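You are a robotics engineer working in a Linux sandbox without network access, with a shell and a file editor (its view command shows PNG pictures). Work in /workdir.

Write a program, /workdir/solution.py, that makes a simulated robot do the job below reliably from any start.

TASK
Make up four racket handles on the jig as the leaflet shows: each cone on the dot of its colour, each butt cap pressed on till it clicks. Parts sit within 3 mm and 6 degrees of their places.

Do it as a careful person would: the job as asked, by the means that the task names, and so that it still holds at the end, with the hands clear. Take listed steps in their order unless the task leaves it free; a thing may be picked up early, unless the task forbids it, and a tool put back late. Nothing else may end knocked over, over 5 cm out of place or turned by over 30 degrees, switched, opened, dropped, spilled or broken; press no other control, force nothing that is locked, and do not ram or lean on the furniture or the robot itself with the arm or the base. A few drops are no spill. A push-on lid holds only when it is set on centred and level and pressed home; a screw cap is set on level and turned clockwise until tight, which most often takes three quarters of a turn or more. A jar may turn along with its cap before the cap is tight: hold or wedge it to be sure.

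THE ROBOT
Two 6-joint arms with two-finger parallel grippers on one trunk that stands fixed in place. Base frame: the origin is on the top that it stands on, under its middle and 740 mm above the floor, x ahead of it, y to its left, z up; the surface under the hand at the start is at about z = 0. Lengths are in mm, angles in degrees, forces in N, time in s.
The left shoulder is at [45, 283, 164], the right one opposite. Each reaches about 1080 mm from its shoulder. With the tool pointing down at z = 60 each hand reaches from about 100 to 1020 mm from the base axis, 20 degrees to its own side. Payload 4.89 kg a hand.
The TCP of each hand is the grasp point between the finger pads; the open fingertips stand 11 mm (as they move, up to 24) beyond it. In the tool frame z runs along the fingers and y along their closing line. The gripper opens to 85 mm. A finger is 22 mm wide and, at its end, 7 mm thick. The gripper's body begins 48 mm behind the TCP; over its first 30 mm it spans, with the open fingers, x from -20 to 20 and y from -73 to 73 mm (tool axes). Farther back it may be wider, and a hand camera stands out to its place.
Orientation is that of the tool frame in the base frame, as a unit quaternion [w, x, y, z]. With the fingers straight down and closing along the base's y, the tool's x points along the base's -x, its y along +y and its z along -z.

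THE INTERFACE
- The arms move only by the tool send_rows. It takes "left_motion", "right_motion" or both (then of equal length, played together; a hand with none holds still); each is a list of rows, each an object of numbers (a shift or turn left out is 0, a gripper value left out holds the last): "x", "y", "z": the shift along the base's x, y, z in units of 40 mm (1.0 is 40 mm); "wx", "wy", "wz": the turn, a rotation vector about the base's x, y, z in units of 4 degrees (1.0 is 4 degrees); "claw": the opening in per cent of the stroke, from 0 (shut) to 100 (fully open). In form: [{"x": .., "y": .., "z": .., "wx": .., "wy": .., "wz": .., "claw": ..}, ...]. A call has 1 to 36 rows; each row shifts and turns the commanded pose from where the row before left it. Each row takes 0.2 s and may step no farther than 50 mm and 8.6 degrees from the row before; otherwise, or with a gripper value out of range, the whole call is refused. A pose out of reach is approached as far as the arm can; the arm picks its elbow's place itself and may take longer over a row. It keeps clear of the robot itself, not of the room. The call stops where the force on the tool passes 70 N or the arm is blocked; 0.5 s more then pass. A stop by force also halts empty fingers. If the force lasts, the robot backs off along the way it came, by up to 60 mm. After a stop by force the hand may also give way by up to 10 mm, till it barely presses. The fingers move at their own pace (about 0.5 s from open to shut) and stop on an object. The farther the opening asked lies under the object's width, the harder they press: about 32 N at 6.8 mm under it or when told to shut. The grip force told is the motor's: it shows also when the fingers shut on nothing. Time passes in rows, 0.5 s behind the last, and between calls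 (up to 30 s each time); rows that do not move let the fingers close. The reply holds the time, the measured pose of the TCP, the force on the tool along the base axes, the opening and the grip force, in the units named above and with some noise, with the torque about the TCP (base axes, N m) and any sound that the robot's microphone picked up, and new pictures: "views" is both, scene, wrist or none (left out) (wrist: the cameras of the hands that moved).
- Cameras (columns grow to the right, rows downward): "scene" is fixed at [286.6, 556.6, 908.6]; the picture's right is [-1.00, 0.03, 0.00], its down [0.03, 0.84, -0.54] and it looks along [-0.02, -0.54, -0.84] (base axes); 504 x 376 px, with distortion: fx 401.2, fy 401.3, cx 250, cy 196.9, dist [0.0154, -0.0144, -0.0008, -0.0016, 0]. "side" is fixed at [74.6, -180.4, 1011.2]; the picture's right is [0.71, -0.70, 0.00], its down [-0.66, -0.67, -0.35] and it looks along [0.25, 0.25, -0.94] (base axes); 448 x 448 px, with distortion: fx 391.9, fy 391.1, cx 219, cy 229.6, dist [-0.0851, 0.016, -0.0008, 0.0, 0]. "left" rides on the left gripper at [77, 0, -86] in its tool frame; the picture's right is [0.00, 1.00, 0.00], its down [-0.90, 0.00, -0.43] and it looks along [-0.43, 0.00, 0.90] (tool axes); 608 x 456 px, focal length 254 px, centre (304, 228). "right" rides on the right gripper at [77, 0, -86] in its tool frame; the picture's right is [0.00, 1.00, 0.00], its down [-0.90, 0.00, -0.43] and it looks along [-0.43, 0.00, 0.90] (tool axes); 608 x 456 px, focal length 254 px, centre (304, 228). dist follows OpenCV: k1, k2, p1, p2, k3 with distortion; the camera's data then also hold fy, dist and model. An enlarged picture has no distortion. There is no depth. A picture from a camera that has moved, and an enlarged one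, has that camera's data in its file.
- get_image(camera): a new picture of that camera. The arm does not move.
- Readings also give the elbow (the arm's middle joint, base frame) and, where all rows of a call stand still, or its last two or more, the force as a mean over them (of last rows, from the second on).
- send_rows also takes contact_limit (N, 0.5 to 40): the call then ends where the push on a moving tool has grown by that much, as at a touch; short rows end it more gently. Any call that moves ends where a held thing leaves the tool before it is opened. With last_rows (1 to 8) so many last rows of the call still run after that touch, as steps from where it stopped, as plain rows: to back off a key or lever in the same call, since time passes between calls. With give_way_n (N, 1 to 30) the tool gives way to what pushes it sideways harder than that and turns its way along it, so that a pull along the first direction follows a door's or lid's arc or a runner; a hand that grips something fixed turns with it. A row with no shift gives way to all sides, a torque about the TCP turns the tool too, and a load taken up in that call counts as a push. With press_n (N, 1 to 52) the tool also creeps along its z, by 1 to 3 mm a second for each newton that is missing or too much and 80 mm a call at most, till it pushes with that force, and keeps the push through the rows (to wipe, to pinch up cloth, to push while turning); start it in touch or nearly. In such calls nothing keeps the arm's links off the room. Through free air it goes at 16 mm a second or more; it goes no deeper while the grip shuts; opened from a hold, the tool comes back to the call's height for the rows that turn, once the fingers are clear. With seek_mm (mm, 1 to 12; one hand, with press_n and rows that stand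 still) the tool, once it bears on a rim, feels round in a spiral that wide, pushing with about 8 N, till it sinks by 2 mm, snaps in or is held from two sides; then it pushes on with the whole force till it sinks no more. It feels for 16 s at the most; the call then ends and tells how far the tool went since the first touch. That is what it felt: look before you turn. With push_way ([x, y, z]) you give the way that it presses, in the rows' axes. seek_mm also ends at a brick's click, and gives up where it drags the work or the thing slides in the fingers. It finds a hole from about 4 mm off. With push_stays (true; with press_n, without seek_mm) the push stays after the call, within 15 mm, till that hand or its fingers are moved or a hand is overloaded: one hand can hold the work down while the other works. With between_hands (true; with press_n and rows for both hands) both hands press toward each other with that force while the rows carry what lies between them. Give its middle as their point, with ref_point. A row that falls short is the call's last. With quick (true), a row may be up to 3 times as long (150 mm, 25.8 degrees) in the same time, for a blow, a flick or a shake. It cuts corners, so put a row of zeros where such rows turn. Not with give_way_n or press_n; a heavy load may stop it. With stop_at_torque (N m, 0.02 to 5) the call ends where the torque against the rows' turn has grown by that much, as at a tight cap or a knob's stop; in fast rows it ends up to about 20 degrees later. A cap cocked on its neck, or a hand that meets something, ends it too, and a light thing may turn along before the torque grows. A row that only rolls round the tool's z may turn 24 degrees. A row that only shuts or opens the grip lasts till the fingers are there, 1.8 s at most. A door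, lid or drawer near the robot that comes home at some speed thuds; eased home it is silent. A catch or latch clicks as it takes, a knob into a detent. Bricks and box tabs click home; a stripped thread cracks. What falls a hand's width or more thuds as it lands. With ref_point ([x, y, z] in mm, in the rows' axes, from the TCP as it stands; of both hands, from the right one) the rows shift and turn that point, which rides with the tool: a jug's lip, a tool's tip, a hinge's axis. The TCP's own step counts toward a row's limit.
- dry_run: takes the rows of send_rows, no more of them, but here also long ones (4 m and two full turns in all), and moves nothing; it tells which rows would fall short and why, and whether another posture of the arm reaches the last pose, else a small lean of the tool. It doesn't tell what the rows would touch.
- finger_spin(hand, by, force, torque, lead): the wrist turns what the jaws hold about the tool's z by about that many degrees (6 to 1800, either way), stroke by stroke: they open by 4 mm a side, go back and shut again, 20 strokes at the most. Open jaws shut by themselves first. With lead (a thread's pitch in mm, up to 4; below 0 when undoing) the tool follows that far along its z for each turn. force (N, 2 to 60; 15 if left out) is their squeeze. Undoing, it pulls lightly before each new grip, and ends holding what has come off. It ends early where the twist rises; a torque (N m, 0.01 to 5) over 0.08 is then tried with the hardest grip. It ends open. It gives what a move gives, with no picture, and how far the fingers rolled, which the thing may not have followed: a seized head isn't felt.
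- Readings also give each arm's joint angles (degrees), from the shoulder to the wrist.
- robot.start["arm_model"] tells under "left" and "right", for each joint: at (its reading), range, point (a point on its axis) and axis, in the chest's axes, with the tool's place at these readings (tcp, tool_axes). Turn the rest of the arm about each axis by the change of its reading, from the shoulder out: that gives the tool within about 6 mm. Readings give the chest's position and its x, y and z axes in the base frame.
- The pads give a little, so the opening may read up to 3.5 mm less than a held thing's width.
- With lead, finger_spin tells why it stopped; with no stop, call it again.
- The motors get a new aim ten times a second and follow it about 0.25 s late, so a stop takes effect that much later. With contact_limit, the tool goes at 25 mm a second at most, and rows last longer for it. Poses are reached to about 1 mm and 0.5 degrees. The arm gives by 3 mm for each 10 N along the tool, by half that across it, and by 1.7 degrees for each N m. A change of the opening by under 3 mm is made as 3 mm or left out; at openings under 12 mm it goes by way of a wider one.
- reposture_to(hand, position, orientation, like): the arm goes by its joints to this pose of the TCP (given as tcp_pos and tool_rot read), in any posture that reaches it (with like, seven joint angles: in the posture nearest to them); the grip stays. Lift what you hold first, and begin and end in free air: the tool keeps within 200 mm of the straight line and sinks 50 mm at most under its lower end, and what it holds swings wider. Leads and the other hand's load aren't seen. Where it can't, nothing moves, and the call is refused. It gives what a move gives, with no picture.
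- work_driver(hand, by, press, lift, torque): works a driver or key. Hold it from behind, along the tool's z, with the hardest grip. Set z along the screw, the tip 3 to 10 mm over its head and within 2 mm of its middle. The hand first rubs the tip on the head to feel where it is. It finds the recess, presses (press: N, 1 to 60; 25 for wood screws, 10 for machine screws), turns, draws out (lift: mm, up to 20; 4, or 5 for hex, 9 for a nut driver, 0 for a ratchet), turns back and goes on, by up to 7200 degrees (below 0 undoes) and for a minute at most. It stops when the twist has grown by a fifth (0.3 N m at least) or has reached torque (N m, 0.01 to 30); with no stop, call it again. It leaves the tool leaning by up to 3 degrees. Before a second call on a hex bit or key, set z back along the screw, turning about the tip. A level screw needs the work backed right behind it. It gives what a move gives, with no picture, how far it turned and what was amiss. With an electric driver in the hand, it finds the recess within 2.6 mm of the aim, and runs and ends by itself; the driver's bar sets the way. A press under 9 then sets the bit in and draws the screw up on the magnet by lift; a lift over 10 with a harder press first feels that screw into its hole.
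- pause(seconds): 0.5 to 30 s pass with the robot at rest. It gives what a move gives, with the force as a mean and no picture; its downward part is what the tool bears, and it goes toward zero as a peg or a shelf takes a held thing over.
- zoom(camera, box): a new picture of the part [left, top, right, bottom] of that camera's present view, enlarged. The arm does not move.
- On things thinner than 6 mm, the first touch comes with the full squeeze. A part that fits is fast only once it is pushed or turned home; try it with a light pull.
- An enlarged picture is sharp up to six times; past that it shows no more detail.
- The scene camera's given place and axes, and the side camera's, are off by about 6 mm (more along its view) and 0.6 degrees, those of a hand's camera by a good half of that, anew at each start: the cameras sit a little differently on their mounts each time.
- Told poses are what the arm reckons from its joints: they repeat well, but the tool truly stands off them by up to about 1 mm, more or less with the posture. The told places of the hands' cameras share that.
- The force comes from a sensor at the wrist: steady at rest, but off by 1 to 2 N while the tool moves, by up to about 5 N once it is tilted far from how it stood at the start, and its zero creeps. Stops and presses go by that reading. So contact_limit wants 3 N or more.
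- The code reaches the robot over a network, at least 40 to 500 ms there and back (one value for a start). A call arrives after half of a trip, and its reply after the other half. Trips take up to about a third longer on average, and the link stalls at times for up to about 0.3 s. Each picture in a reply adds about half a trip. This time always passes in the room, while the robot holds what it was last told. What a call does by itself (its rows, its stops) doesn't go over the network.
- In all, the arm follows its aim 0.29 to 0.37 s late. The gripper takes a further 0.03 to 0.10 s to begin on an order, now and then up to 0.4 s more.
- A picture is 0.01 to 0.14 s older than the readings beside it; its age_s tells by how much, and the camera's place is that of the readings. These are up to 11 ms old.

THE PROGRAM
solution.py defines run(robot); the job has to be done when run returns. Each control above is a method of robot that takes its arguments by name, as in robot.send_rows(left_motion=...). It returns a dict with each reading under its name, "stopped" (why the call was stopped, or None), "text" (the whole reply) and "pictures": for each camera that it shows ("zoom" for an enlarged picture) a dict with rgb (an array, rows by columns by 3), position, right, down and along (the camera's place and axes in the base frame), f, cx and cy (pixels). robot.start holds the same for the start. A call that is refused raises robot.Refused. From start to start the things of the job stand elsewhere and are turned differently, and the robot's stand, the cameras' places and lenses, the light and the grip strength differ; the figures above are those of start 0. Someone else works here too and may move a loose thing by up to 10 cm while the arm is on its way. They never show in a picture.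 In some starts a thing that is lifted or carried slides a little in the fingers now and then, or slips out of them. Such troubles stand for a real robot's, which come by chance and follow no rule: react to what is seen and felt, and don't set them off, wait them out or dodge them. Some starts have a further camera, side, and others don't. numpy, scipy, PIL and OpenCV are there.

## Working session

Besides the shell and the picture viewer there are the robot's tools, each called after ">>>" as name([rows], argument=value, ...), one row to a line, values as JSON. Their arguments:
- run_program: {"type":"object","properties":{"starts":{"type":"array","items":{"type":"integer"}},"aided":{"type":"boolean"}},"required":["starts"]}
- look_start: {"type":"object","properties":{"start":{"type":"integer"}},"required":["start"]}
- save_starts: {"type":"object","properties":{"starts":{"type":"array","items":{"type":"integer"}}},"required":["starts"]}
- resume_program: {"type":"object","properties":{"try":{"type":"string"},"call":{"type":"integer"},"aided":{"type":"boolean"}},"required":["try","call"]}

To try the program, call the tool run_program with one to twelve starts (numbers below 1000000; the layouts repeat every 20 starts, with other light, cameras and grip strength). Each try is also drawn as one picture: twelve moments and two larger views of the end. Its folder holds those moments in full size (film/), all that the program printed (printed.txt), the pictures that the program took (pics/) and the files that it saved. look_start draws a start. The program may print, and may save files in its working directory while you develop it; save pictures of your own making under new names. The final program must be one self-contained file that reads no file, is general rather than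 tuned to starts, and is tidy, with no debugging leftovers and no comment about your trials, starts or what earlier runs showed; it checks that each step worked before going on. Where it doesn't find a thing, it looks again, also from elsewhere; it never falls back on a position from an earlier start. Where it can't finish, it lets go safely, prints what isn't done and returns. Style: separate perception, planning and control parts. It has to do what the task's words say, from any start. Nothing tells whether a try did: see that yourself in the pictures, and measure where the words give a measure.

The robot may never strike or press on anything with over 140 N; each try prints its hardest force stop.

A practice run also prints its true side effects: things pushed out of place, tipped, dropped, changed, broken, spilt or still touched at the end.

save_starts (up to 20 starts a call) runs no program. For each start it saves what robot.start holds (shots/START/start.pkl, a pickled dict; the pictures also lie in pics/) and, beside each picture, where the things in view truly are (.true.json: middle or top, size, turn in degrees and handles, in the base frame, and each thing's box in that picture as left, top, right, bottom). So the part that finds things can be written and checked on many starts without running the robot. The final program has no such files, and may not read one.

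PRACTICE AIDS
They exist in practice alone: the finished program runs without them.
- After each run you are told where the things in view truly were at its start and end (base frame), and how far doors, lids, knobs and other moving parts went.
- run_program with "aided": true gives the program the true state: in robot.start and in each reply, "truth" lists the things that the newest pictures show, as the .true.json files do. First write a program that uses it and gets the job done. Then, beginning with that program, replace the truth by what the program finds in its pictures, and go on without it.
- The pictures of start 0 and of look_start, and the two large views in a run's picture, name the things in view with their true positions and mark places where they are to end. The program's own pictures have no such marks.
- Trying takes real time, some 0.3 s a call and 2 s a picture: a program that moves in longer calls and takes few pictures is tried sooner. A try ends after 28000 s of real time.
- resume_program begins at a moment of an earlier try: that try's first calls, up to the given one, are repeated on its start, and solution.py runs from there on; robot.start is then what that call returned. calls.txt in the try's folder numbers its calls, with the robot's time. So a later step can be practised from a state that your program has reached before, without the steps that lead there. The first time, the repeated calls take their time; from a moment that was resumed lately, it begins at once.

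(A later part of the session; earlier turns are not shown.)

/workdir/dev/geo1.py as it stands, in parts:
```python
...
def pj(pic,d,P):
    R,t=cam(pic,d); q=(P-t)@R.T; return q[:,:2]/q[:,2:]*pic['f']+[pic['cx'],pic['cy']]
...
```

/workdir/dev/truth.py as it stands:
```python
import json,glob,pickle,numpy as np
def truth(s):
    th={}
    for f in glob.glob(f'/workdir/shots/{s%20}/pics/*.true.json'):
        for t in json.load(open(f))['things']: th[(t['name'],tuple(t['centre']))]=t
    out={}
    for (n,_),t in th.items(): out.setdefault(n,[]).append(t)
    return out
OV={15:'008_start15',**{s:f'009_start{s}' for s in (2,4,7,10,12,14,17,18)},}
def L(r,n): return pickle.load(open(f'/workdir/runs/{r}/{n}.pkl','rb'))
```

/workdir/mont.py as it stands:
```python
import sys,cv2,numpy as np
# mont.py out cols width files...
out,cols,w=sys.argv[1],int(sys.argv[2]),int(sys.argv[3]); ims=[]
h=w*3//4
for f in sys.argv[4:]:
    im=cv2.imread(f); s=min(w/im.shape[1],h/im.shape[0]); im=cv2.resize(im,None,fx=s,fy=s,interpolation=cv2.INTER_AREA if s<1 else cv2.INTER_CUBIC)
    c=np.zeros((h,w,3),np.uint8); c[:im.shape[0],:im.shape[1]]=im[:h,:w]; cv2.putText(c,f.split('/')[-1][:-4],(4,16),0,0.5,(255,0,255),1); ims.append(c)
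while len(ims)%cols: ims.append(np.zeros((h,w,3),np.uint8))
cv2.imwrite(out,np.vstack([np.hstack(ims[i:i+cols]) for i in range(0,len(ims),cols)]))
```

```bash
cd /workdir && cat solution.py && cat dev/geo4.py && cat tab.py
```

```text
import numpy as np, pickle, cv2
from scipy.spatial.transform import Rotation as Rot
np.set_printoptions(precision=2,suppress=True,linewidth=160)
DOWN=np.diag([-1.,1,-1])
def rz(a): return Rot.from_euler('z',a,degrees=True).as_matrix()
def ry(a): return Rot.from_euler('y',a,degrees=True).as_matrix()
def rx(a): return Rot.from_euler('x',a,degrees=True).as_matrix()
def proj(pic,P):
    d=np.asarray(P,float)-pic['position']; z=d@pic['along']
    return np.stack([pic['cx']+pic['f']*(d@pic['right'])/z,pic['cy']+pic['f']*(d@pic['down'])/z],-1)
class B:
    def __init__(s,robot):
        s.robot=robot; s.r=robot.start; s.n=0
    def pose(s,h):
        q=s.r[h+'_tool_rot']; return np.array(s.r[h+'_tcp_pos']),Rot.from_quat([q[1],q[2],q[3],q[0]]).as_matrix()
    def show(s,h,tag=''):
        p,R=s.pose(h); r=s.r
        extra=[l for l in r['text'].split('\n') if not l.startswith(('time','left','right','chest'))]
        print(tag,h,'t',r['time'],p,'z',R[:,2].round(3),'F',r[h+'_ft_force'],'T',r[h+'_ft_torque'],'w',r[h+'_width'],r[h+'_grasp_force'],r['stopped'],extra)
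    def send(s,h,rows,**kw):
        s.r=s.robot.send_rows(**{h+'_motion':rows},**kw); return s.r
    def rows(s,h,p,R,step=45,claw=None):
        p0,R0=s.pose(h); R=R0 if R is None else R
        d=np.array(p)-p0; w=np.degrees(Rot.from_matrix(R@R0.T).as_rotvec())
        n=int(max(np.ceil(np.linalg.norm(d)/step),np.ceil(np.linalg.norm(w)/8),1))
        row=dict(x=d[0]/n/40,y=d[1]/n/40,z=d[2]/n/40,wx=w[0]/n/4,wy=w[1]/n/4,wz=w[2]/n/4)
        if claw is not None: row['claw']=claw/.85
        return [row]*n
    def go(s,h,p,R=None,step=45,claw=None,hold=2,**kw):
        s.send(h,s.rows(h,p,R,step,claw)+[{'x':0}]*hold,**kw); s.show(h,'go')
    def claw(s,h,w):
        s.send(h,[{'claw':w/.85},{'x':0},{'x':0}]); s.show(h,'claw')
    def keep(s,pic,name):
        pickle.dump(dict(pic=pic,r={k:v for k,v in s.r.items() if k!='pictures'}),open(name+'.pkl','wb')); cv2.imwrite(name+'.png',pic['rgb'][...,::-1])
    def pic(s,c,name):
        r=s.robot.get_image(camera=c); p=r['pictures'][c]; s.keep(p,name); return p
    def zoom(s,c,full,P,size,name):
        u=proj(full,P); w=size; h=size*.75
        l=float(np.clip(u[0]-w/2,0,608-w)); t=float(np.clip(u[1]-h/2,0,456-h))
        p=s.robot.zoom(camera=c,box=[round(l),round(t),round(l+w),round(t+h)])['pictures']['zoom']; s.keep(p,name); return p
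def run(robot):
    b=B(robot); show=b.show; quiet=lambda *a:None; b.show=quiet
    b.go('right',[336,-200,250],DOWN); b.go('left',[370,260,300],DOWN,claw=42)
    def exact(h,p,R):
        b.go(h,p,R); b.go(h,p,R)
    off={'right':np.array([-.7,-1.1,0]),'left':np.array([0,.4,0])}
    h='right'; o=off[h]
    exact(h,o+[308,-238,130],DOWN); b.claw(h,42); b.go(h,o+[308,-238,65],DOWN,step=20); b.claw(h,0)
    b.go(h,[308,-238,200],DOWN); b.go(h,[380,-100,300],rz(90)@DOWN)
    b.go('left',[380,60,300],rx(-65)@rz(-90)@DOWN); f=b.pic('left','s0'); b.zoom('left',f,[380,-100,265],102,'cone_side')
    b.go('left',[370,260,300],DOWN)
    b.go(h,[300,-100,250],DOWN);exact(h,o+[260,110,190],DOWN)
    for i in range(26):
        b.send(h,[{'z':-1/40}]*4); r=b.r; print(r['right_tcp_pos'],r['right_ft_force'],r['right_ft_torque'],r['right_width'])
        if i in (12,18): f=b.pic(h,f'd{i}')
        if r['right_ft_force'][2]>15: break
    b.claw(h,42); b.go(h,[260,110,200],DOWN)
    R=rz(18)@DOWN
    exact(h,o+[246,-143,150],R); b.go(h,o+[246,-143,38],R,step=20); b.claw(h,0); show(h,'held')
    b.go(h,[246,-143,200],R); b.go(h,[380,-100,290],rz(90)@DOWN)
    b.go('left',[380,60,300],rx(-65)@rz(-90)@DOWN); f=b.pic('left','s1'); b.zoom('left',f,[380,-100,265],102,'cap_side')
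from geo3 import *
d=L('006_start0','pin0'); p=d['pic']
# pin tip flat
img=p['rgb'].astype(float); u0=np.array([333,263])*608/500
t,g=edges(img,u0+C[:,:2]*18,C[:,:2],5,.5)
f=least_squares(lambda s:np.hypot(*(t-s[:2]).T)-s[2],[*u0,18],loss='cauchy',f_scale=.5).x; print(f)
for z in (112,114,116,118,121): print(z,pj(p,cal['right'],np.array([[259.37,73.82+35,z]])))
R,o=cam(p,cal['right']); print(np.linalg.norm(o-[259.4,108.8,117])*f[2]/p['f'])
ax=np.array([259.37,108.8,0]); v=ax-o; v[2]=0; v/=np.linalg.norm(v); ex=np.cross(v,[0,0,1])
a=rect(d,'right',ax,ex,np.array([0,0,-1.]),(-15,15),(-135,-70),12,5)
cv2.imwrite('v/a.png',a)
import json,glob,pickle,sys
for s in sorted(int(x.split('/')[1]) for x in glob.glob('shots/*')):
    try: st=pickle.load(open(f'shots/{s}/start.pkl','rb'))
    except Exception as e: print(s,'none'); continue
    th={}
    for f in glob.glob(f'shots/{s}/pics/*.true.json'):
        for t in json.load(open(f))['things']:
            th[(t['name'],tuple(t['centre']))]=t
    print('==',s,[k for k in st if isinstance(st[k],dict)],st['left_tcp_pos'],st['right_tcp_pos'],st['chest position'])
    names=sorted(set(k[0] for k in th))
    for n in names:
        print('   ',n,[(tuple(int(c) for c in t['centre']),t.get('yaw'),) + ((t.get('tilt'),) if t.get('tilt') else ()) for k,t in th.items() if k[0]==n], set(tuple(t.get('size',[])) for k,t in th.items() if k[0]==n))
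```

```bash
cd /workdir && R=runs/011_start0 && python mont.py v/a.png 2 608 $R/cone_side.png $R/cap_side.png $R/d12.png $R/d18.png && cat dev/geo1.py dev/geo2.py dev/geo3.py && cat $R/printed.txt | head -50
```

```text
import sys; sys.path.insert(0,'dev')
from base import *; from kin import *
from scipy.optimize import least_squares
from scipy.ndimage import map_coordinates
st=pickle.load(open('shots/15/start.pkl','rb'))
K=Kin(st['arm_model']['left'],np.array(st['chest position']))
print(K.fk(np.array([-39.7,-24.4,126.6,33.7,57.4,12.7]))[2])
def cam(pic,d):
    R=np.array([pic['right'],pic['down'],pic['along']]); R=Rot.from_matrix(R).as_matrix()
    return Rot.from_rotvec(np.radians(d[3:])).as_matrix()@R, pic['position']+R.T@d[:3]
def pj(pic,d,P):
    R,t=cam(pic,d); q=(P-t)@R.T; return q[:,:2]/q[:,2:]*pic['f']+[pic['cx'],pic['cy']]
def edges(img,u,n,r,off=0):
    s=np.arange(-r,r+.01,.25); p=u[:,None]+n[:,None]*s[None,:,None]-off
    v=np.stack([map_coordinates(img[...,c],[p[...,1],p[...,0]],order=1) for c in range(3)],-1)
    g=np.linalg.norm(v[:,6:]-v[:,:-6],axis=-1); k=g.argmax(1); s2=s[3:-3]
    w=np.clip(g-.6*g.max(1,keepdims=True),0,None)*(np.abs(s2[None]-s2[k][:,None])<1.6)
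    d=(w*s2).sum(1)/(w.sum(1)+1e-9); return u+n*d[:,None],g.max(1)
a=np.linspace(0,2*np.pi,60,endpoint=False); C=np.c_[np.cos(a),np.sin(a),0*a]
def model(j,s=1):
    c=np.array([[j[0]+k*j[3]*np.cos(np.radians(j[2])),j[1]+k*j[3]*np.sin(np.radians(j[2])),j[5]] for k in (-1.5,-.5,.5,1.5)])
    return (c[:,None]+C*j[4]*s).reshape(-1,3)
if __name__=='__main__':
  for off in (0,.5):
    for h in ['right','left']:
        pics=[pickle.load(open(f'runs/006_start0/jig_{h}{i}.pkl','rb'))['pic'] for i in range(6)]
        x=np.r_[260,75,-90,70,21,21,np.zeros(6)]
        for r in (7,4,3,2.5):
            E=[]
            for p in pics:
                u=pj(p,x[6:],model(x)); n=pj(p,x[6:],model(x,1.05))-u; n/=np.linalg.norm(n,axis=1)[:,None]
                t,g=edges(p['rgb'].astype(float),u,n,r,off); E.append((t,n,g>40))
            def res(x,sep=False):
                o=[((pj(p,x[6:],model(x))-t)*n).sum(1)[ok] for p,(t,n,ok) in zip(pics,E)]
                return o if sep else np.concatenate(o+[[(x[3]-70)*30]])
            x=least_squares(res,x,loss='cauchy',f_scale=r/10).x
        print(off,h,x,[round(float(np.median(np.abs(o))),2) for o in res(x,True)])
        if off==.5: np.save(f'dev/cal0_{h}.npy',x[6:])
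        for p,(t,n,ok) in zip(pics,E):
            y=least_squares(lambda y:((pj(p,x[6:],model(np.r_[y[:3],x[3:5],y[3]]))-t)*n).sum(1)[ok],x[[0,1,2,5]],loss='cauchy',f_scale=.25).x
            print('    ',y)
from geo1 import *
L=lambda r,n: pickle.load(open(f'runs/{r}/{n}.pkl','rb'))
for off in (0,.5):
  for h in ['right','left']:
    pics=[L('006_start0',f'jig_{h}{i}')['pic'] for i in range(6)]+[L('006_start0','s'+h[0])['pic']]
    x=np.r_[260,75,-90,70,21,21,np.zeros(6)]
    for r in (7,4,3,2.5):
        E=[]
        for p in pics:
            u=pj(p,x[6:],model(x)); n=pj(p,x[6:],model(x,1.05))-u; n/=np.linalg.norm(n,axis=1)[:,None]
            t,g=edges(p['rgb'].astype(float),u,n,r,off); E.append((t,n,g>40))
        def res(x,sep=False):
            o=[((pj(p,x[6:],model(x))-t)*n).sum(1)[ok] for p,(t,n,ok) in zip(pics,E)]
            return o if sep else np.concatenate(o)
        def full(x):
            e=res(x); s=r/10
            return np.r_[np.sign(e)*s*np.sqrt(np.log1p((e/s)**2)),(x[5]-21)*30,x[6:9]/4*.5,x[9:]/.35*.5]
        x=least_squares(full,x).x
    print(off,h,x,[round(float(np.median(np.abs(o))),2) for o in res(x,True)])
    if off==.5: np.save(f'dev/cal0_{h}.npy',x[6:])
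    for p,(t,n,ok) in zip(pics,E):
        y=least_squares(lambda y:((pj(p,x[6:],model(np.r_[y[:3],x[3:5],y[3]]))-t)*n).sum(1)[ok],x[[0,1,2,5]],loss='cauchy',f_scale=.25).x
        print('    ',y,end='')
    print()
    if h=='right':
        p=L('006_start0','pin0')['pic']
        print({k:v for k,v in p.items() if k!='rgb'})
        u=pj(p,x[6:],model(x))[60:120]; n=pj(p,x[6:],model(x,1.05))[60:120]-u; n/=np.linalg.norm(n,axis=1)[:,None]
        t,g=edges(p['rgb'].astype(float),u,n,6,off)
        print('zoom shift',least_squares(lambda s:((u+s[:2]+n*s[2]-t)*n).sum(1),[0,0,0],loss='cauchy',f_scale=.3).x)
from geo1 import *
L=lambda r,n: pickle.load(open(f'runs/{r}/{n}.pkl','rb'))
cal={h:np.load(f'dev/cal0_{h}.npy') for h in ['left','right']}
def tool(d,h):
    q=d['r'][h+'_tool_rot']; return np.array(d['r'][h+'_tcp_pos']),Rot.from_quat([q[1],q[2],q[3],q[0]]).as_matrix()
def rect(d,h,o,ex,ey,W,H,k,grid):
    # plane picture: o + ex*a + ey*b, a in W, b in H
    a,b=np.meshgrid(np.arange(W[0],W[1],1/k),np.arange(H[0],H[1],1/k))
    P=o+a[...,None]*ex+b[...,None]*ey
    u=(pj(d['pic'],cal[h],P.reshape(-1,3))-.5).reshape(a.shape+(2,)).astype(np.float32)
    im=cv2.remap(np.ascontiguousarray(d['pic']['rgb'][...,::-1]),u[...,0],u[...,1],cv2.INTER_CUBIC)
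    im=(255*(im/255.)**.7).astype(np.uint8)
    for v in range(-300,300,grid):
        x=int(round((v-W[0])*k)); y=int(round((v-H[0])*k))
        if 0<=x<im.shape[1]: im[::4,x]=(255,0,255); cv2.putText(im,str(v),(x+2,12),0,.4,(255,255,0))
        if 0<=y<im.shape[0]: im[y,::4]=(255,0,255); cv2.putText(im,str(v),(2,y-2),0,.4,(255,255,0))
    return im
d=L('005_start0','grip_side'); p,R=tool(d,'left')
a=rect(d,'right',p,R[:,0],R[:,2],(-80,130),(-150,50),3.5,20)
d=L('005_start0','handle_side')
b=rect(d,'right',p,R[:,0],R[:,2],(-25,25),(80,150),10,5)
d=L('005_start0','cone_top')
c=rect(d,'right',np.array([335.2,-163,57]),np.array([1.,0,0]),np.array([0,1.,0]),(-25,25),(-17.5,17.5),10,5)
d=L('006_start0','cap_top')
e=rect(d,'right',np.array([243.3,-265,23]),np.array([1.,0,0]),np.array([0,1.,0]),(-25,25),(-17.5,17.5),10,5)
cv2.imwrite('v/a.png',np.hstack([a,b,np.vstack([c,e])]))
[259.9, 108.9, 186.0] [-1.1, 0.8, -0.8] [-0.13, -0.16, -0.01] 25.6
[260.0, 108.7, 181.9] [-0.6, 0.5, -0.3] [-0.1, -0.11, -0.01] 25.6
[259.6, 108.9, 177.8] [-0.6, 0.2, -1.2] [-0.06, -0.1, 0.0] 25.6
[259.4, 109.1, 174.1] [-3.4, 3.5, 0.8] [0.05, 0.07, 0.0] 25.6
[259.7, 109.1, 170.6] [-2.7, 2.4, 1.5] [0.01, 0.08, -0.01] 25.6
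[259.7, 109.3, 166.4] [-3.3, 2.0, 1.6] [-0.04, 0.02, -0.01] 25.6
[259.3, 109.1, 163.0] [-2.1, 3.4, 1.6] [-0.05, -0.02, -0.01] 25.6
[259.4, 109.5, 158.5] [-3.1, 1.6, 1.0] [0.01, 0.09, -0.02] 25.6
[259.3, 109.3, 155.1] [-2.5, 3.3, 0.3] [0.11, -0.04, 0.0] 25.6
[259.4, 109.5, 150.1] [-2.9, 2.0, 1.2] [-0.03, 0.06, -0.01] 25.6
[259.7, 109.2, 147.3] [-4.0, 4.3, 1.5] [0.03, 0.06, 0.02] 25.6
[259.3, 109.4, 143.3] [-4.4, 5.1, 1.8] [-0.12, 0.01, 0.01] 25.6
[259.2, 109.1, 139.6] [-4.7, 3.6, 1.4] [-0.01, 0.01, 0.0] 25.6
[259.4, 109.3, 135.4] [-4.5, 4.5, 1.8] [-0.08, -0.03, 0.0] 25.6
[259.2, 109.2, 130.9] [-4.2, 5.6, 1.5] [-0.14, -0.03, 0.0] 25.6
[259.3, 109.4, 127.3] [-3.9, 4.1, 2.2] [0.02, 0.03, 0.0] 25.6
[259.6, 109.4, 123.4] [-3.7, 4.2, 1.5] [0.02, 0.07, -0.01] 25.6
[259.4, 109.4, 119.1] [-4.2, 4.2, 1.0] [0.0, 0.01, 0.0] 25.6
[259.2, 109.3, 115.7] [-4.6, 3.8, 1.6] [-0.04, 0.0, 0.01] 25.6
[259.3, 109.5, 111.3] [-4.8, 4.2, 1.2] [-0.06, -0.04, 0.0] 25.6
[259.1, 109.4, 107.2] [-4.0, 4.1, 1.7] [0.05, 0.02, 0.0] 25.6
[259.3, 109.3, 103.3] [-3.7, 4.3, 1.9] [-0.01, 0.03, 0.02] 25.6
[259.1, 109.6, 98.8] [-4.3, 5.1, 2.0] [-0.09, -0.02, 0.01] 25.6
[259.0, 109.3, 94.9] [-4.3, 4.9, 2.5] [-0.06, -0.03, 0.02] 25.6
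[259.2, 109.5, 91.2] [-4.8, 4.4, 1.3] [-0.13, -0.04, 0.0] 25.6
[259.3, 109.4, 87.1] [-4.4, 3.5, 1.4] [-0.03, 0.02, 0.01] 25.6
held right t 100.3 [ 244.8 -144.5   39.2] z [-0. -0. -1.] F [-0.3, 0.7, 0.1] T [-0.12, -0.05, -0.01] w 29.2 31.7 None []
```

View /workdir/v/a.png

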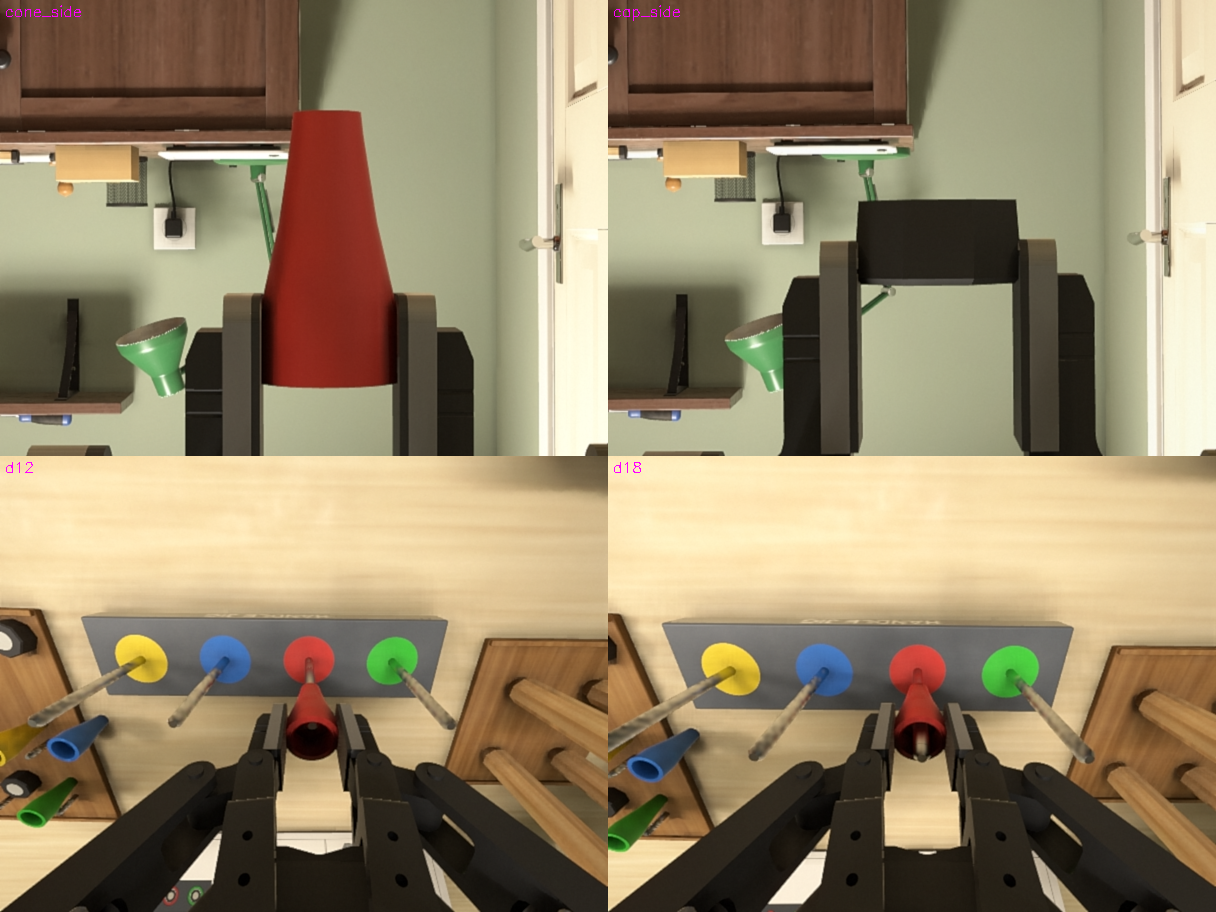

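```bash
cd /workdir && sed -i 's/x=np.r_\[260,75,-90,70,21,21,/x=np.r_[260,75,-90,70,21,26,/; s/(x\[5\]-21)\*30/(x[5]-26)*30/; s/for off in (0,.5):/for off in (.5,):/' dev/geo2.py && python dev/geo2.py && cat > dev/geo5.py <<'E'
from geo1 import *
L=lambda r,n: pickle.load(open(f'runs/{r}/{n}.pkl','rb'))
cal={h:np.load(f'dev/cal0_{h}.npy') for h in ['left','right']}
def tool(d,h):
    q=d['r'][h+'_tool_rot']; return np.array(d['r'][h+'_tcp_pos']),Rot.from_quat([q[1],q[2],q[3],q[0]]).as_matrix()
def rectimg(d,h,o,ex,ey,W,H,k):
    a,b=np.meshgrid(np.arange(W[0],W[1],1/k),np.arange(H[0],H[1],1/k))
    P=o+a[...,None]*ex+b[...,None]*ey
    u=(pj(d['pic'],cal[h],P.reshape(-1,3))-.5).reshape(a.shape+(2,)).astype(np.float32)
    return cv2.remap(np.ascontiguousarray(d['pic']['rgb']),u[...,0],u[...,1],cv2.INTER_CUBIC).astype(float),a,b
d=L('011_start0','cone_side'); p,R=tool(d,'right'); print(p,R)
im,a,b=rectimg(d,'left',p,np.array([1.,0,0]),np.array([0,0,-1.]),(-25,25),(0,70),10)
m=(im[...,0]>1.8*im[...,1]+8)
for i in range(0,700,20):
    k=np.where(m[i])[0]
    if len(k): print(b[i,0].round(1),a[i,k[0]].round(1),a[i,k[-1]].round(1),(a[i,k[-1]]-a[i,k[0]]).round(1),len(k)/10)
d=L('011_start0','cap_side'); p,R=tool(d,'right')
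im2,a,b=rectimg(d,'left',p,np.array([1.,0,0]),np.array([0,0,-1.]),(-25,25),(0,70),10)
o=(255*(np.hstack([im,im2]).clip(0,255)/255)**.55).astype(np.uint8)[...,::-1].copy()
o[::50,::4]=(255,0,255); o[::4,::50]=(255,0,255)
cv2.imwrite('v/a.png',o)
E
python dev/geo5.py
```

```text
[[ 60.   420.   164.  ]
 [148.2  313.83 164.  ]
 [-70.56 302.45 551.03]
 [224.23 547.23 468.22]
 [305.34 449.53 468.22]
 [307.68 381.42 344.31]]
0.5 right [259.27  73.87 -90.    70.02  21.19  26.    -3.89   4.5   -1.2    0.01   0.04   0.22] [0.09, 0.07, 0.08, 0.08, 0.11, 0.17, 0.11]
     [259.36  73.82 -89.98  26.13]     [259.27  73.86 -90.    25.82]     [259.25  73.92 -90.    26.06]     [259.16  73.91 -90.01  26.04]     [259.14  73.87 -89.99  26.01]     [259.47  73.79 -90.01  25.97]     [259.25  73.73 -90.02  26.22]
{'position': array([202.6,  73.9, 254.8]), 'right': array([-0.,  1., -0.]), 'down': array([0.9 , 0.  , 0.43]), 'along': array([ 0.43,  0.  , -0.9 ]), 'f': 1288.5, 'cx': 60.8, 'cy': 415.5, 'age_s': 0.038}
zoom shift [ 0.11  1.01 -0.93]
0.5 left [259.98  75.4  -89.7   70.06  21.22  26.    -2.75  -2.15  -7.14  -0.18   0.38   0.06] [0.09, 0.11, 0.22, 0.07, 0.11, 0.22, 0.07]
     [259.92  75.46 -89.71  25.8 ]     [260.12  75.44 -89.69  26.02]     [259.83  75.16 -89.69  25.96]     [259.98  75.51 -89.7   26.19]     [259.93  75.23 -89.73  25.98]     [260.26  75.43 -89.82  25.43]     [259.92  75.51 -89.7   26.54]
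[[ 60.   420.   164.  ]
 [148.2  313.83 164.  ]
 [-70.56 302.45 551.03]
 [224.23 547.23 468.22]
 [305.34 449.53 468.22]
 [307.68 381.42 344.31]]
[379.5 -99.9 299.7] [[-0. -1.  0.]
 [-1.  0. -0.]
 [ 0. -0. -1.]]
10.0 -11.7 12.8 24.5 24.6
12.0 -11.7 12.7 24.4 24.5
14.0 -11.7 12.8 24.5 24.6
16.0 -11.7 12.8 24.5 24.6
18.0 -11.7 12.8 24.5 24.6
20.0 -11.7 12.8 24.5 24.6
22.0 -11.7 12.8 24.5 24.6
24.0 -11.9 12.6 24.5 24.6
26.0 -11.3 11.9 23.2 23.3
28.0 -10.9 11.3 22.2 22.3
30.0 -10.4 10.9 21.3 21.4
32.0 -10.0 10.4 20.4 20.5
34.0 -9.6 10.0 19.6 19.7
36.0 -9.2 9.5 18.7 18.8
38.0 -8.8 9.1 17.9 18.0
40.0 -8.4 8.7 17.1 17.2
42.0 -8.2 8.4 16.6 16.7
44.0 -7.9 8.1 16.0 16.1
46.0 -7.6 7.8 15.4 15.5
48.0 -7.3 7.4 14.7 14.8
50.0 -7.0 7.1 14.1 14.2
52.0 -6.8 6.8 13.6 13.7
54.0 -6.7 6.5 13.2 13.3
56.0 -6.8 6.3 13.1 13.2
58.0 -6.5 6.1 12.6 12.7
```

View /workdir/v/a.png

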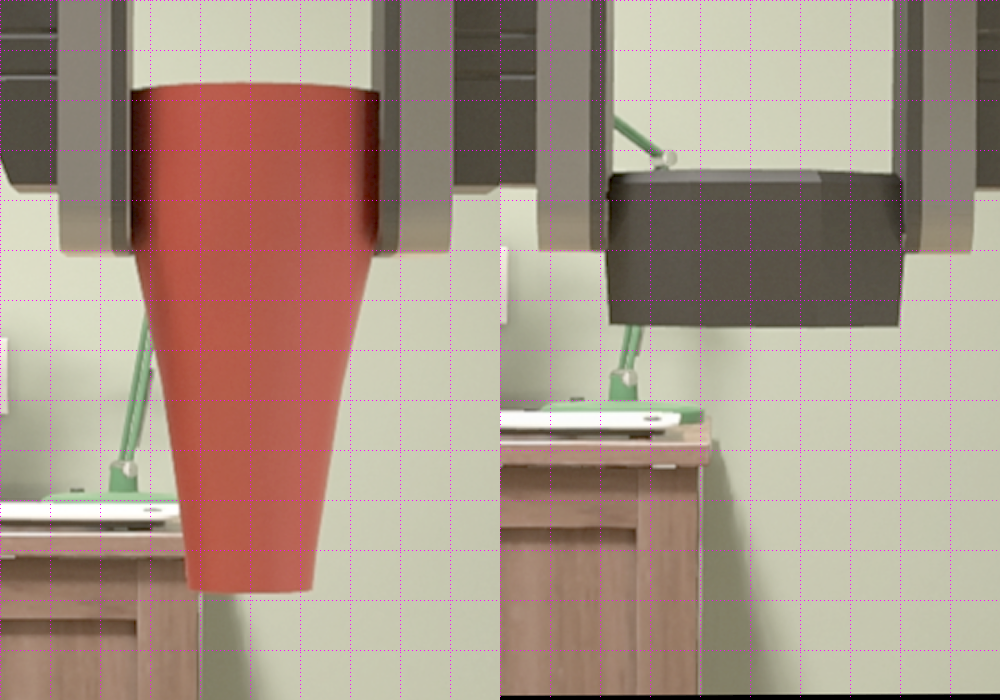

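```bash
cd /workdir && python - <<'E'
import sys; sys.path.insert(0,'dev')
from truth import *
for s in range(20):
    if s==6: continue
    t=truth(s); print('==',s)
    for n,l in sorted(t.items()):
        if any(k in n for k in ('cone','cap','handle','jig','board','leaflet')):
            print('  ',n[:22],[tuple(int(c) for c in x['centre'])+(x.get('yaw'),)+((('T',x.get('tilt')),) if x.get('tilt') else ()) for x in l])
E
```

```text
== 0
   butt cap [(246, -143, 16, -72.0), (244, -264, 16, -162.0), (414, -211, 16, -2.0), (402, -261, 16, 74.0)]
   cone board [(351, -200, 17, -91.0)]
   handle cone [(416, -161, 33, 6.0), (308, -238, 33, 64.0), (337, -106, 25, -144.0), (336, -162, 33, 124.0)]
   handle jig [(260, 75, 61, -90.0)]
   handle leaflet [(607, 71, 133, -89.0)]
   wooden handle [(290, 381, 83, 90.0), (290, 309, 83, 90.0), (370, 381, 83, 90.0), (370, 309, 83, 90.0)]
== 1
   butt cap [(255, -267, 16, 71.0), (310, -281, 12, -131.0, ('T', 19)), (207, -159, 16, 90.0), (314, -110, 12, -179.0, ('T', 21))]
   cone board [(250, -195, 17, -90.0)]
   handle cone [(299, -170, 33, -152.0), (193, -254, 33, -61.0), (347, -177, 33, 48.0), (231, -112, 25, -112.0)]
   handle jig [(160, 75, 61, -90.0)]
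   handle leaflet [(510, 88, 133, -91.0)]
   wooden handle [(200, 364, 83, 105.0), (218, 294, 83, 105.0), (277, 384, 83, 105.0), (295, 314, 83, 105.0)]
== 2
   butt cap [(204, -150, 16, 138.0), (286, -230, 12, 6.0, ('T', 21)), (252, -58, 12, -26.0, ('T', 18)), (257, -181, 16, 90.0)]
   cone board [(300, -145, 17, -90.0)]
   handle board [(280, 395, 22, -90.0)]
   handle cone [(373, -118, 33, 32.0), (347, -177, 33, 67.0), (351, -62, 25, 142.0), (308, -109, 33, 90.0)]
   handle jig [(158, 210, 61, -169.0)]
   handle leaflet [(561, 75, 133, -91.0)]
   wooden handle [(240, 431, 83, 90.0), (240, 359, 83, 90.0), (320, 431, 83, 90.0), (320, 359, 83, 90.0)]
== 3
   butt cap [(202, -109, 16, 90.0), (207, -212, 16, -154.0), (313, -47, 8, 167.0), (263, -56, 12, -91.0, ('T', 18))]
   cone board [(300, -145, 17, -90.0)]
   handle board [(280, 395, 22, -90.0)]
   handle cone [(360, -144, 33, -31.0), (320, -195, 33, -84.0), (391, -201, 33, 39.0), (363, -87, 33, 128.0)]
   handle jig [(206, 151, 61, -103.0)]
   handle leaflet [(549, 138, 133, -91.0)]
   wooden handle [(240, 431, 83, 90.0), (240, 359, 83, 90.0), (320, 431, 83, 90.0), (320, 359, 83, 90.0)]
== 4
   butt cap [(167, -132, 16, -132.0), (180, -197, 16, 177.0), (204, -60, 12, 82.0, ('T', 21)), (226, -195, 16, 0.0)]
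   cone board [(250, -145, 17, -90.0)]
   handle board [(244, 391, 22, -92.0)]
   handle cone [(306, -100, 33, -5.0), (271, -177, 33, 63.0), (338, -181, 33, 90.0), (298, -52, 25, -59.0)]
   handle jig [(160, 125, 61, -90.0)]
   handle leaflet [(513, 81, 133, -88.0)]
   wooden handle [(205, 428, 83, 88.0), (203, 356, 83, 88.0), (285, 426, 83, 88.0), (282, 354, 83, 88.0)]
== 5
   butt cap [(416, 37, 8, -123.0), (373, -230, 12, 61.0, ('T', 20)), (257, -109, 16, 90.0), (257, -181, 16, 90.0)]
   cone board [(300, -145, 17, -90.0)]
   handle board [(280, 395, 22, -90.0)]
   handle cone [(388, -109, 33, 90.0), (308, -181, 33, 90.0), (367, -153, 33, -166.0), (328, -83, 33, 165.0)]
   handle jig [(219, 87, 61, 161.0)]
   handle leaflet [(565, 105, 133, -87.0)]
   wooden handle [(240, 431, 83, 90.0), (240, 359, 83, 90.0), (320, 431, 83, 90.0), (320, 359, 83, 90.0)]
== 7
   butt cap [(152, -209, 16, 90.0), (157, -361, 8, -133.0), (200, -229, 16, 168.0), (207, -281, 16, 90.0)]
   cone board [(250, -245, 17, -90.0)]
   handle cone [(210, -147, 25, -19.0), (276, -223, 33, -56.0), (306, -285, 33, 56.0), (320, -160, 25, 154.0)]
   handle jig [(151, 44, 61, -100.0)]
   handle leaflet [(519, 17, 133, -88.0)]
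   wooden handle [(204, 330, 83, 86.0), (198, 258, 83, 86.0), (283, 324, 83, 86.0), (278, 252, 83, 86.0)]
== 8
   butt cap [(215, -138, 16, 54.0), (236, -232, 13, 101.0, ('T', 24)), (300, -66, 13, 11.0, ('T', 22)), (260, -186, 16, 90.0)]
   cone board [(303, -150, 17, -90.0)]
   handle board [(280, 395, 22, -90.0)]
   handle cone [(363, -48, 25, 136.0), (354, -195, 33, 29.0), (377, -142, 33, 161.0), (311, -114, 33, 90.0)]
   handle jig [(210, 125, 61, -90.0)]
   handle leaflet [(570, 141, 133, -88.0)]
   wooden handle [(240, 431, 83, 90.0), (240, 359, 83, 90.0), (320, 431, 83, 90.0), (320, 359, 83, 90.0)]
== 9
   butt cap [(142, -172, 16, -31.0), (152, -231, 16, 90.0), (204, -224, 16, -138.0), (320, -179, 16, -137.0)]
   cone board [(250, -195, 17, -90.0)]
   handle board [(256, 340, 22, -93.0)]
   handle cone [(249, -97, 25, -139.0), (332, -102, 25, 49.0), (338, -231, 33, 90.0), (236, -155, 33, 0.0)]
   handle jig [(160, 121, 61, 170.0)]
   handle leaflet [(510, 72, 133, -90.0)]
   wooden handle [(218, 378, 83, 87.0), (214, 306, 83, 87.0), (298, 373, 83, 87.0), (294, 302, 83, 87.0)]
== 10
   butt cap [(311, -134, 16, -162.0), (325, -281, 12, 85.0, ('T', 20)), (362, -121, 16, 170.0), (417, -114, 13, -92.0, ('T', 27))]
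   cone board [(400, -195, 17, -90.0)]
   handle board [(386, 341, 22, -87.0)]
   handle cone [(454, -175, 33, 133.0), (372, -201, 33, -7.0), (483, -245, 33, -152.0), (408, -159, 33, 90.0)]
   handle jig [(282, 54, 61, -123.0)]
   handle leaflet [(649, 87, 133, -91.0)]
   wooden handle [(344, 375, 83, 93.0), (347, 303, 83, 45.0), (424, 379, 83, 91.0), (427, 307, 83, 87.0)]
== 11
   butt cap [(202, -159, 16, 90.0), (202, -231, 16, 90.0), (257, -159, 16, 90.0), (296, -106, 12, -98.0, ('T', 17))]
   cone board [(300, -195, 17, -90.0)]
   handle cone [(355, -96, 25, -136.0), (268, -241, 33, 86.0), (388, -195, 33, -71.0), (324, -214, 33, 12.0)]
   handle jig [(206, 122, 61, -13.0)]
   handle leaflet [(560, 59, 133, -91.0)]
   wooden handle [(239, 378, 83, 75.0), (235, 306, 83, 84.0), (318, 375, 83, 81.0), (315, 302, 83, 90.0)]
== 12
   butt cap [(244, -330, 12, -174.0, ('T', 21)), (207, -227, 16, 12.0), (262, -165, 14, -89.0, ('T', 29)), (398, -185, 16, 89.0)]
   cone board [(300, -245, 17, -90.0)]
   handle cone [(313, -296, 33, -153.0), (336, -149, 25, 152.0), (400, -242, 33, 46.0), (337, -233, 33, -94.0)]
   handle jig [(147, 156, 61, 173.0)]
   handle leaflet [(568, -38, 133, -90.0)]
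   wooden handle [(234, 337, 83, 95.0), (234, 265, 83, 102.0), (315, 336, 83, 93.0), (314, 265, 83, 88.0)]
== 13
   butt cap [(195, -176, 16, -153.0), (206, -248, 16, -169.0), (397, -101, 8, 18.0), (250, -113, 13, -98.0, ('T', 25))]
   cone board [(300, -195, 17, -90.0)]
   handle board [(332, 344, 22, -89.0)]
   handle cone [(330, -251, 33, 8.0), (266, -213, 33, 7.0), (388, -231, 33, 90.0), (340, -138, 33, 88.0)]
   handle jig [(167, 168, 61, 5.0)]
   handle leaflet [(562, -4, 133, -92.0)]
   wooden handle [(292, 380, 83, 91.0), (293, 308, 83, 91.0), (372, 381, 83, 91.0), (373, 309, 83, 91.0)]
== 14
   butt cap [(352, -173, 16, -59.0), (152, -231, 16, 90.0), (227, -135, 16, 31.0), (205, -217, 16, -99.0)]
   cone board [(250, -195, 17, -90.0)]
   handle cone [(304, -249, 33, 9.0), (280, -95, 10, -179.0, ('T', 80)), (302, -201, 33, 4.0), (251, -192, 33, -87.0)]
   handle jig [(167, 50, 61, -109.0)]
   handle leaflet [(500, 51, 133, -90.0)]
   wooden handle [(194, 351, 83, 111.0), (220, 284, 83, 111.0), (268, 380, 83, 111.0), (294, 313, 83, 111.0)]
== 15
   butt cap [(302, -309, 16, 90.0), (369, -433, 12, 55.0, ('T', 18)), (353, -335, 16, 68.0), (357, -381, 16, 90.0)]
   handle board [(398, 195, 22, -96.0)]
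   handle cone [(387, -247, 25, 176.0), (466, -286, 33, 75.0), (491, -345, 33, 87.0), (406, -359, 33, -67.0)]
   handle jig [(318, -114, 61, 26.0)]
   handle leaflet [(661, -106, 133, -90.0)]
   wooden handle [(362, 235, 83, 84.0), (355, 163, 83, 84.0), (442, 227, 83, 84.0), (435, 155, 83, 84.0)]
== 16
   butt cap [(250, -103, 8, -7.0), (290, -162, 16, -177.0), (374, -149, 16, 58.0), (353, -48, 8, -85.0)]
   cone board [(400, -145, 17, -90.0)]
   handle board [(380, 395, 22, -90.0)]
   handle cone [(488, -85, 33, -4.0), (425, -116, 33, -88.0), (472, -194, 33, 56.0), (409, -58, 25, -29.0)]
   handle jig [(321, 215, 61, -18.0)]
   handle leaflet [(654, 149, 133, -88.0)]
   wooden handle [(340, 431, 83, 90.0), (340, 359, 83, 90.0), (420, 431, 83, 90.0), (420, 359, 83, 90.0)]
== 17
   butt cap [(413, -8, 12, -94.0, ('T', 19)), (202, -131, 16, 90.0), (245, -39, 16, 122.0), (257, -131, 16, 90.0)]
   cone board [(300, -95, 17, -90.0)]
   handle board [(280, 445, 22, -90.0)]
   handle cone [(300, -4, 25, -157.0), (351, -155, 33, -63.0), (360, -39, 33, -144.0), (308, -59, 33, 90.0)]
   handle jig [(210, 175, 61, -90.0)]
   handle leaflet [(564, 145, 133, -88.0)]
   wooden handle [(240, 481, 83, 90.0), (240, 409, 83, 90.0), (320, 481, 83, 90.0), (320, 409, 83, 90.0)]
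== 18
   butt cap [(199, -369, 16, -3.0), (101, -236, 8, -87.0), (302, -198, 8, -154.0), (213, -297, 16, -103.0)]
   handle board [(230, 245, 22, -90.0)]
   handle cone [(288, -248, 33, 156.0), (287, -350, 33, 34.0), (342, -349, 33, -161.0), (226, -195, 25, 108.0)]
   handle jig [(160, -25, 61, -90.0)]
   handle leaflet [(507, -47, 133, -89.0)]
   wooden handle [(190, 281, 83, 90.0), (190, 209, 83, 90.0), (270, 281, 83, 90.0), (270, 209, 83, 90.0)]
== 19
   butt cap [(141, -240, 16, -136.0), (338, -379, 13, 153.0, ('T', 21)), (231, -211, 13, -37.0, ('T', 22)), (196, -273, 16, 107.0)]
   handle board [(246, 244, 22, -89.0)]
   handle cone [(319, -223, 33, 134.0), (237, -332, 33, 0.0), (340, -284, 33, -173.0), (271, -287, 33, 89.0)]
   handle jig [(160, -25, 61, -90.0)]
   handle leaflet [(512, -60, 133, -93.0)]
   wooden handle [(206, 279, 83, 91.0), (207, 207, 83, 91.0), (286, 281, 83, 91.0), (287, 209, 83, 91.0)]
```

```bash
cd /workdir && ls runs/009_start14 && cat runs/009_start14/solution.py | sed -n '/^def run/,$p' && python mont.py v/a.png 2 700 runs/009_start14/o_left.png runs/009_start14/o_right.png runs/009_start14/o_right1.png runs/009_start12/o_right1.png
```

```text
calls.txt
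film
film.png
o_left.pkl
o_left.png
o_left0.pkl
o_left0.png
o_left1.pkl
o_left1.png
o_left2.pkl
o_left2.png
o_right.pkl
o_right.png
o_right0.pkl
o_right0.png
o_right1.pkl
o_right1.png
o_right2.pkl
o_right2.png
pics
printed.txt
solution.py
def run(robot):
    b=B(robot); b.show=lambda *a:None
    for h,s in [('right',-1),('left',1)]:
        b.go(h,[280,s*220,300],DOWN,hold=0); b.go(h,[250,s*220,600],DOWN,hold=0); b.go(h,[127,s*188,680],DOWN)
    for h,s in [('right',-1),('left',1)]:
        f=b.pic(h,'o_'+h)
        for i,l in enumerate([40,176,312] if h=='left' else [0,136,272]):
            l+= 0 if h=='left' else 40
            p=robot.zoom(camera=h,box=[l,90,l+256,282])['pictures']['zoom']; b.keep(p,f'o_{h}{i}')
    print(b.r['left_joint angles'],b.r['left_elbow'])
```

View /workdir/v/a.png

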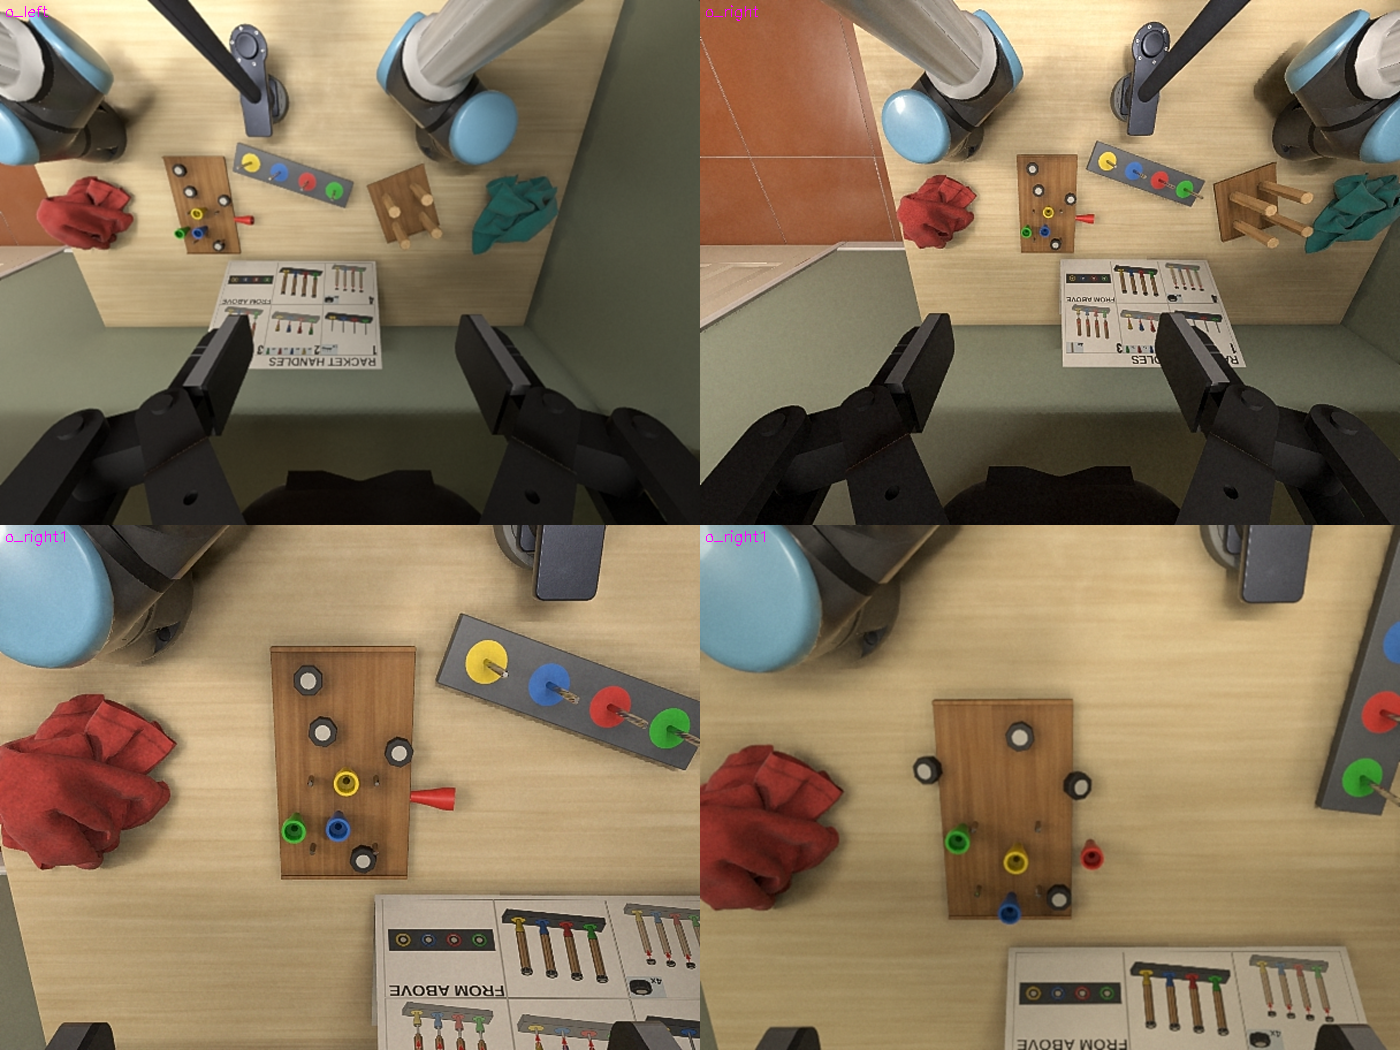

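```bash
cd /workdir && python - <<'E'
import sys; sys.path.insert(0,'dev')
from truth import *
t=truth(12)
for n,l in t.items(): print(n,l[0])
for s in range(20):
    if s==6: continue
    t=truth(s); print(s,[(n,l[0]['centre'],l[0]['size']) for n,l in t.items() if not any(k in n for k in ('cone','cap','handle'))])
st=pickle.load(open('shots/15/start.pkl','rb'))
print(st.keys()); print(st['arm_model']); print({k:(v if k!='rgb' else v.shape) for k,v in st['pictures']['left'].items()})
for s in range(20):
    if s!=6:
        st=pickle.load(open(f'shots/{s}/start.pkl','rb')); p=st['pictures']['left']; print(s,p['f'],p['rgb'].shape,st['left_tcp_pos'],st['right_tcp_pos'],st['chest position'])
E
ls runs/010_start0 runs/005_start0 runs/006_start0 | grep png | tr '\n' ' '; R=runs/010_start0; python mont.py v/a.png 3 500 $R/c0z.png $R/c1z.png $R/h0z.png $R/h1z.png $R/h2z.png $R/k0z.png $R/k1z.png $R/k0.png $R/h1.png
```

```text
handle jig {'name': 'handle jig', 'centre': [147.0, 156.0, 61.0], 'size': [290.0, 70.0, 121.0], 'yaw': 173.0, 'tilt': 0, 'foot_top_z': [0.0, 121.0]}
handle cone {'name': 'handle cone', 'centre': [313.0, -296.0, 33.0], 'size': [26.0, 26.0, 49.0], 'yaw': -153.0, 'tilt': 0, 'foot_top_z': [8.0, 57.0]}
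wooden handle {'name': 'wooden handle', 'centre': [234.0, 337.0, 83.0], 'size': [24.0, 24.0, 150.0], 'yaw': 95.0, 'tilt': 0, 'foot_top_z': [8.0, 158.0]}
butt cap {'name': 'butt cap', 'centre': [244.0, -330.0, 12.0], 'size': [29.0, 29.0, 15.0], 'yaw': -174.0, 'tilt': 21, 'foot_top_z': [0.0, 25.0]}
handle leaflet {'name': 'handle leaflet', 'centre': [568.0, -38.0, 133.0], 'size': [420.0, 193.0, 265.0], 'yaw': -90.0, 'tilt': 0, 'foot_top_z': [0.0, 265.0], 'box': [0, 133, 270, 328]}
cone board {'name': 'cone board', 'centre': [300.0, -245.0, 17.0], 'size': [150.0, 260.0, 33.0], 'yaw': -90.0, 'tilt': 0, 'foot_top_z': [0.0, 33.0], 'box': [0, 0, 42, 105]}
red t-shirt {'name': 'red t-shirt', 'centre': [317.0, -544.0, 32.0], 'corners': [[218.0, -500.0, 2.0], [388.0, -644.0, 4.0], [418.0, -595.0, 4.0], [270.0, -427.0, 8.0]], 'top_z': 111.0, 'own_corners': [[396.0, -540.0, 1.0], [324.0, -548.0, 1.0], [268.0, -446.0, 1.0], [372.0, -621.0, 1.0]], 'lies_open': 0.21, 'neck': [233.0, -522.0, 5.0]}
cone_top.png cone_under.png film.png grip_side.png handle_held.png handle_side.png handle_top.png handle_under.png l0.png l1.png l2.png l3.png leaf_above.png leaf_done.png r0.png r1.png r2.png r3.png r4.png scene.png side.png c0.png c1.png c2.png cap_held.png cap_top.png cap_under.png film.png jig_left0.png jig_left1.png jig_left2.png jig_left3.png jig_left4.png jig_left5.png jig_right0.png jig_right1.png jig_right2.png jig_right3.png jig_right4.png jig_right5.png l3.png pin0.png room0.png room1.png room2.png sl.png sr.png c0.png c0z.png c1.png c1z.png film.png h0.png h0z.png h1.png h1z.png h2.png h2z.png k0.png k0z.png k1.png k1z.png Traceback (most recent call last):
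  File "<stdin>", line 7, in <module>
KeyError: 'size'
```

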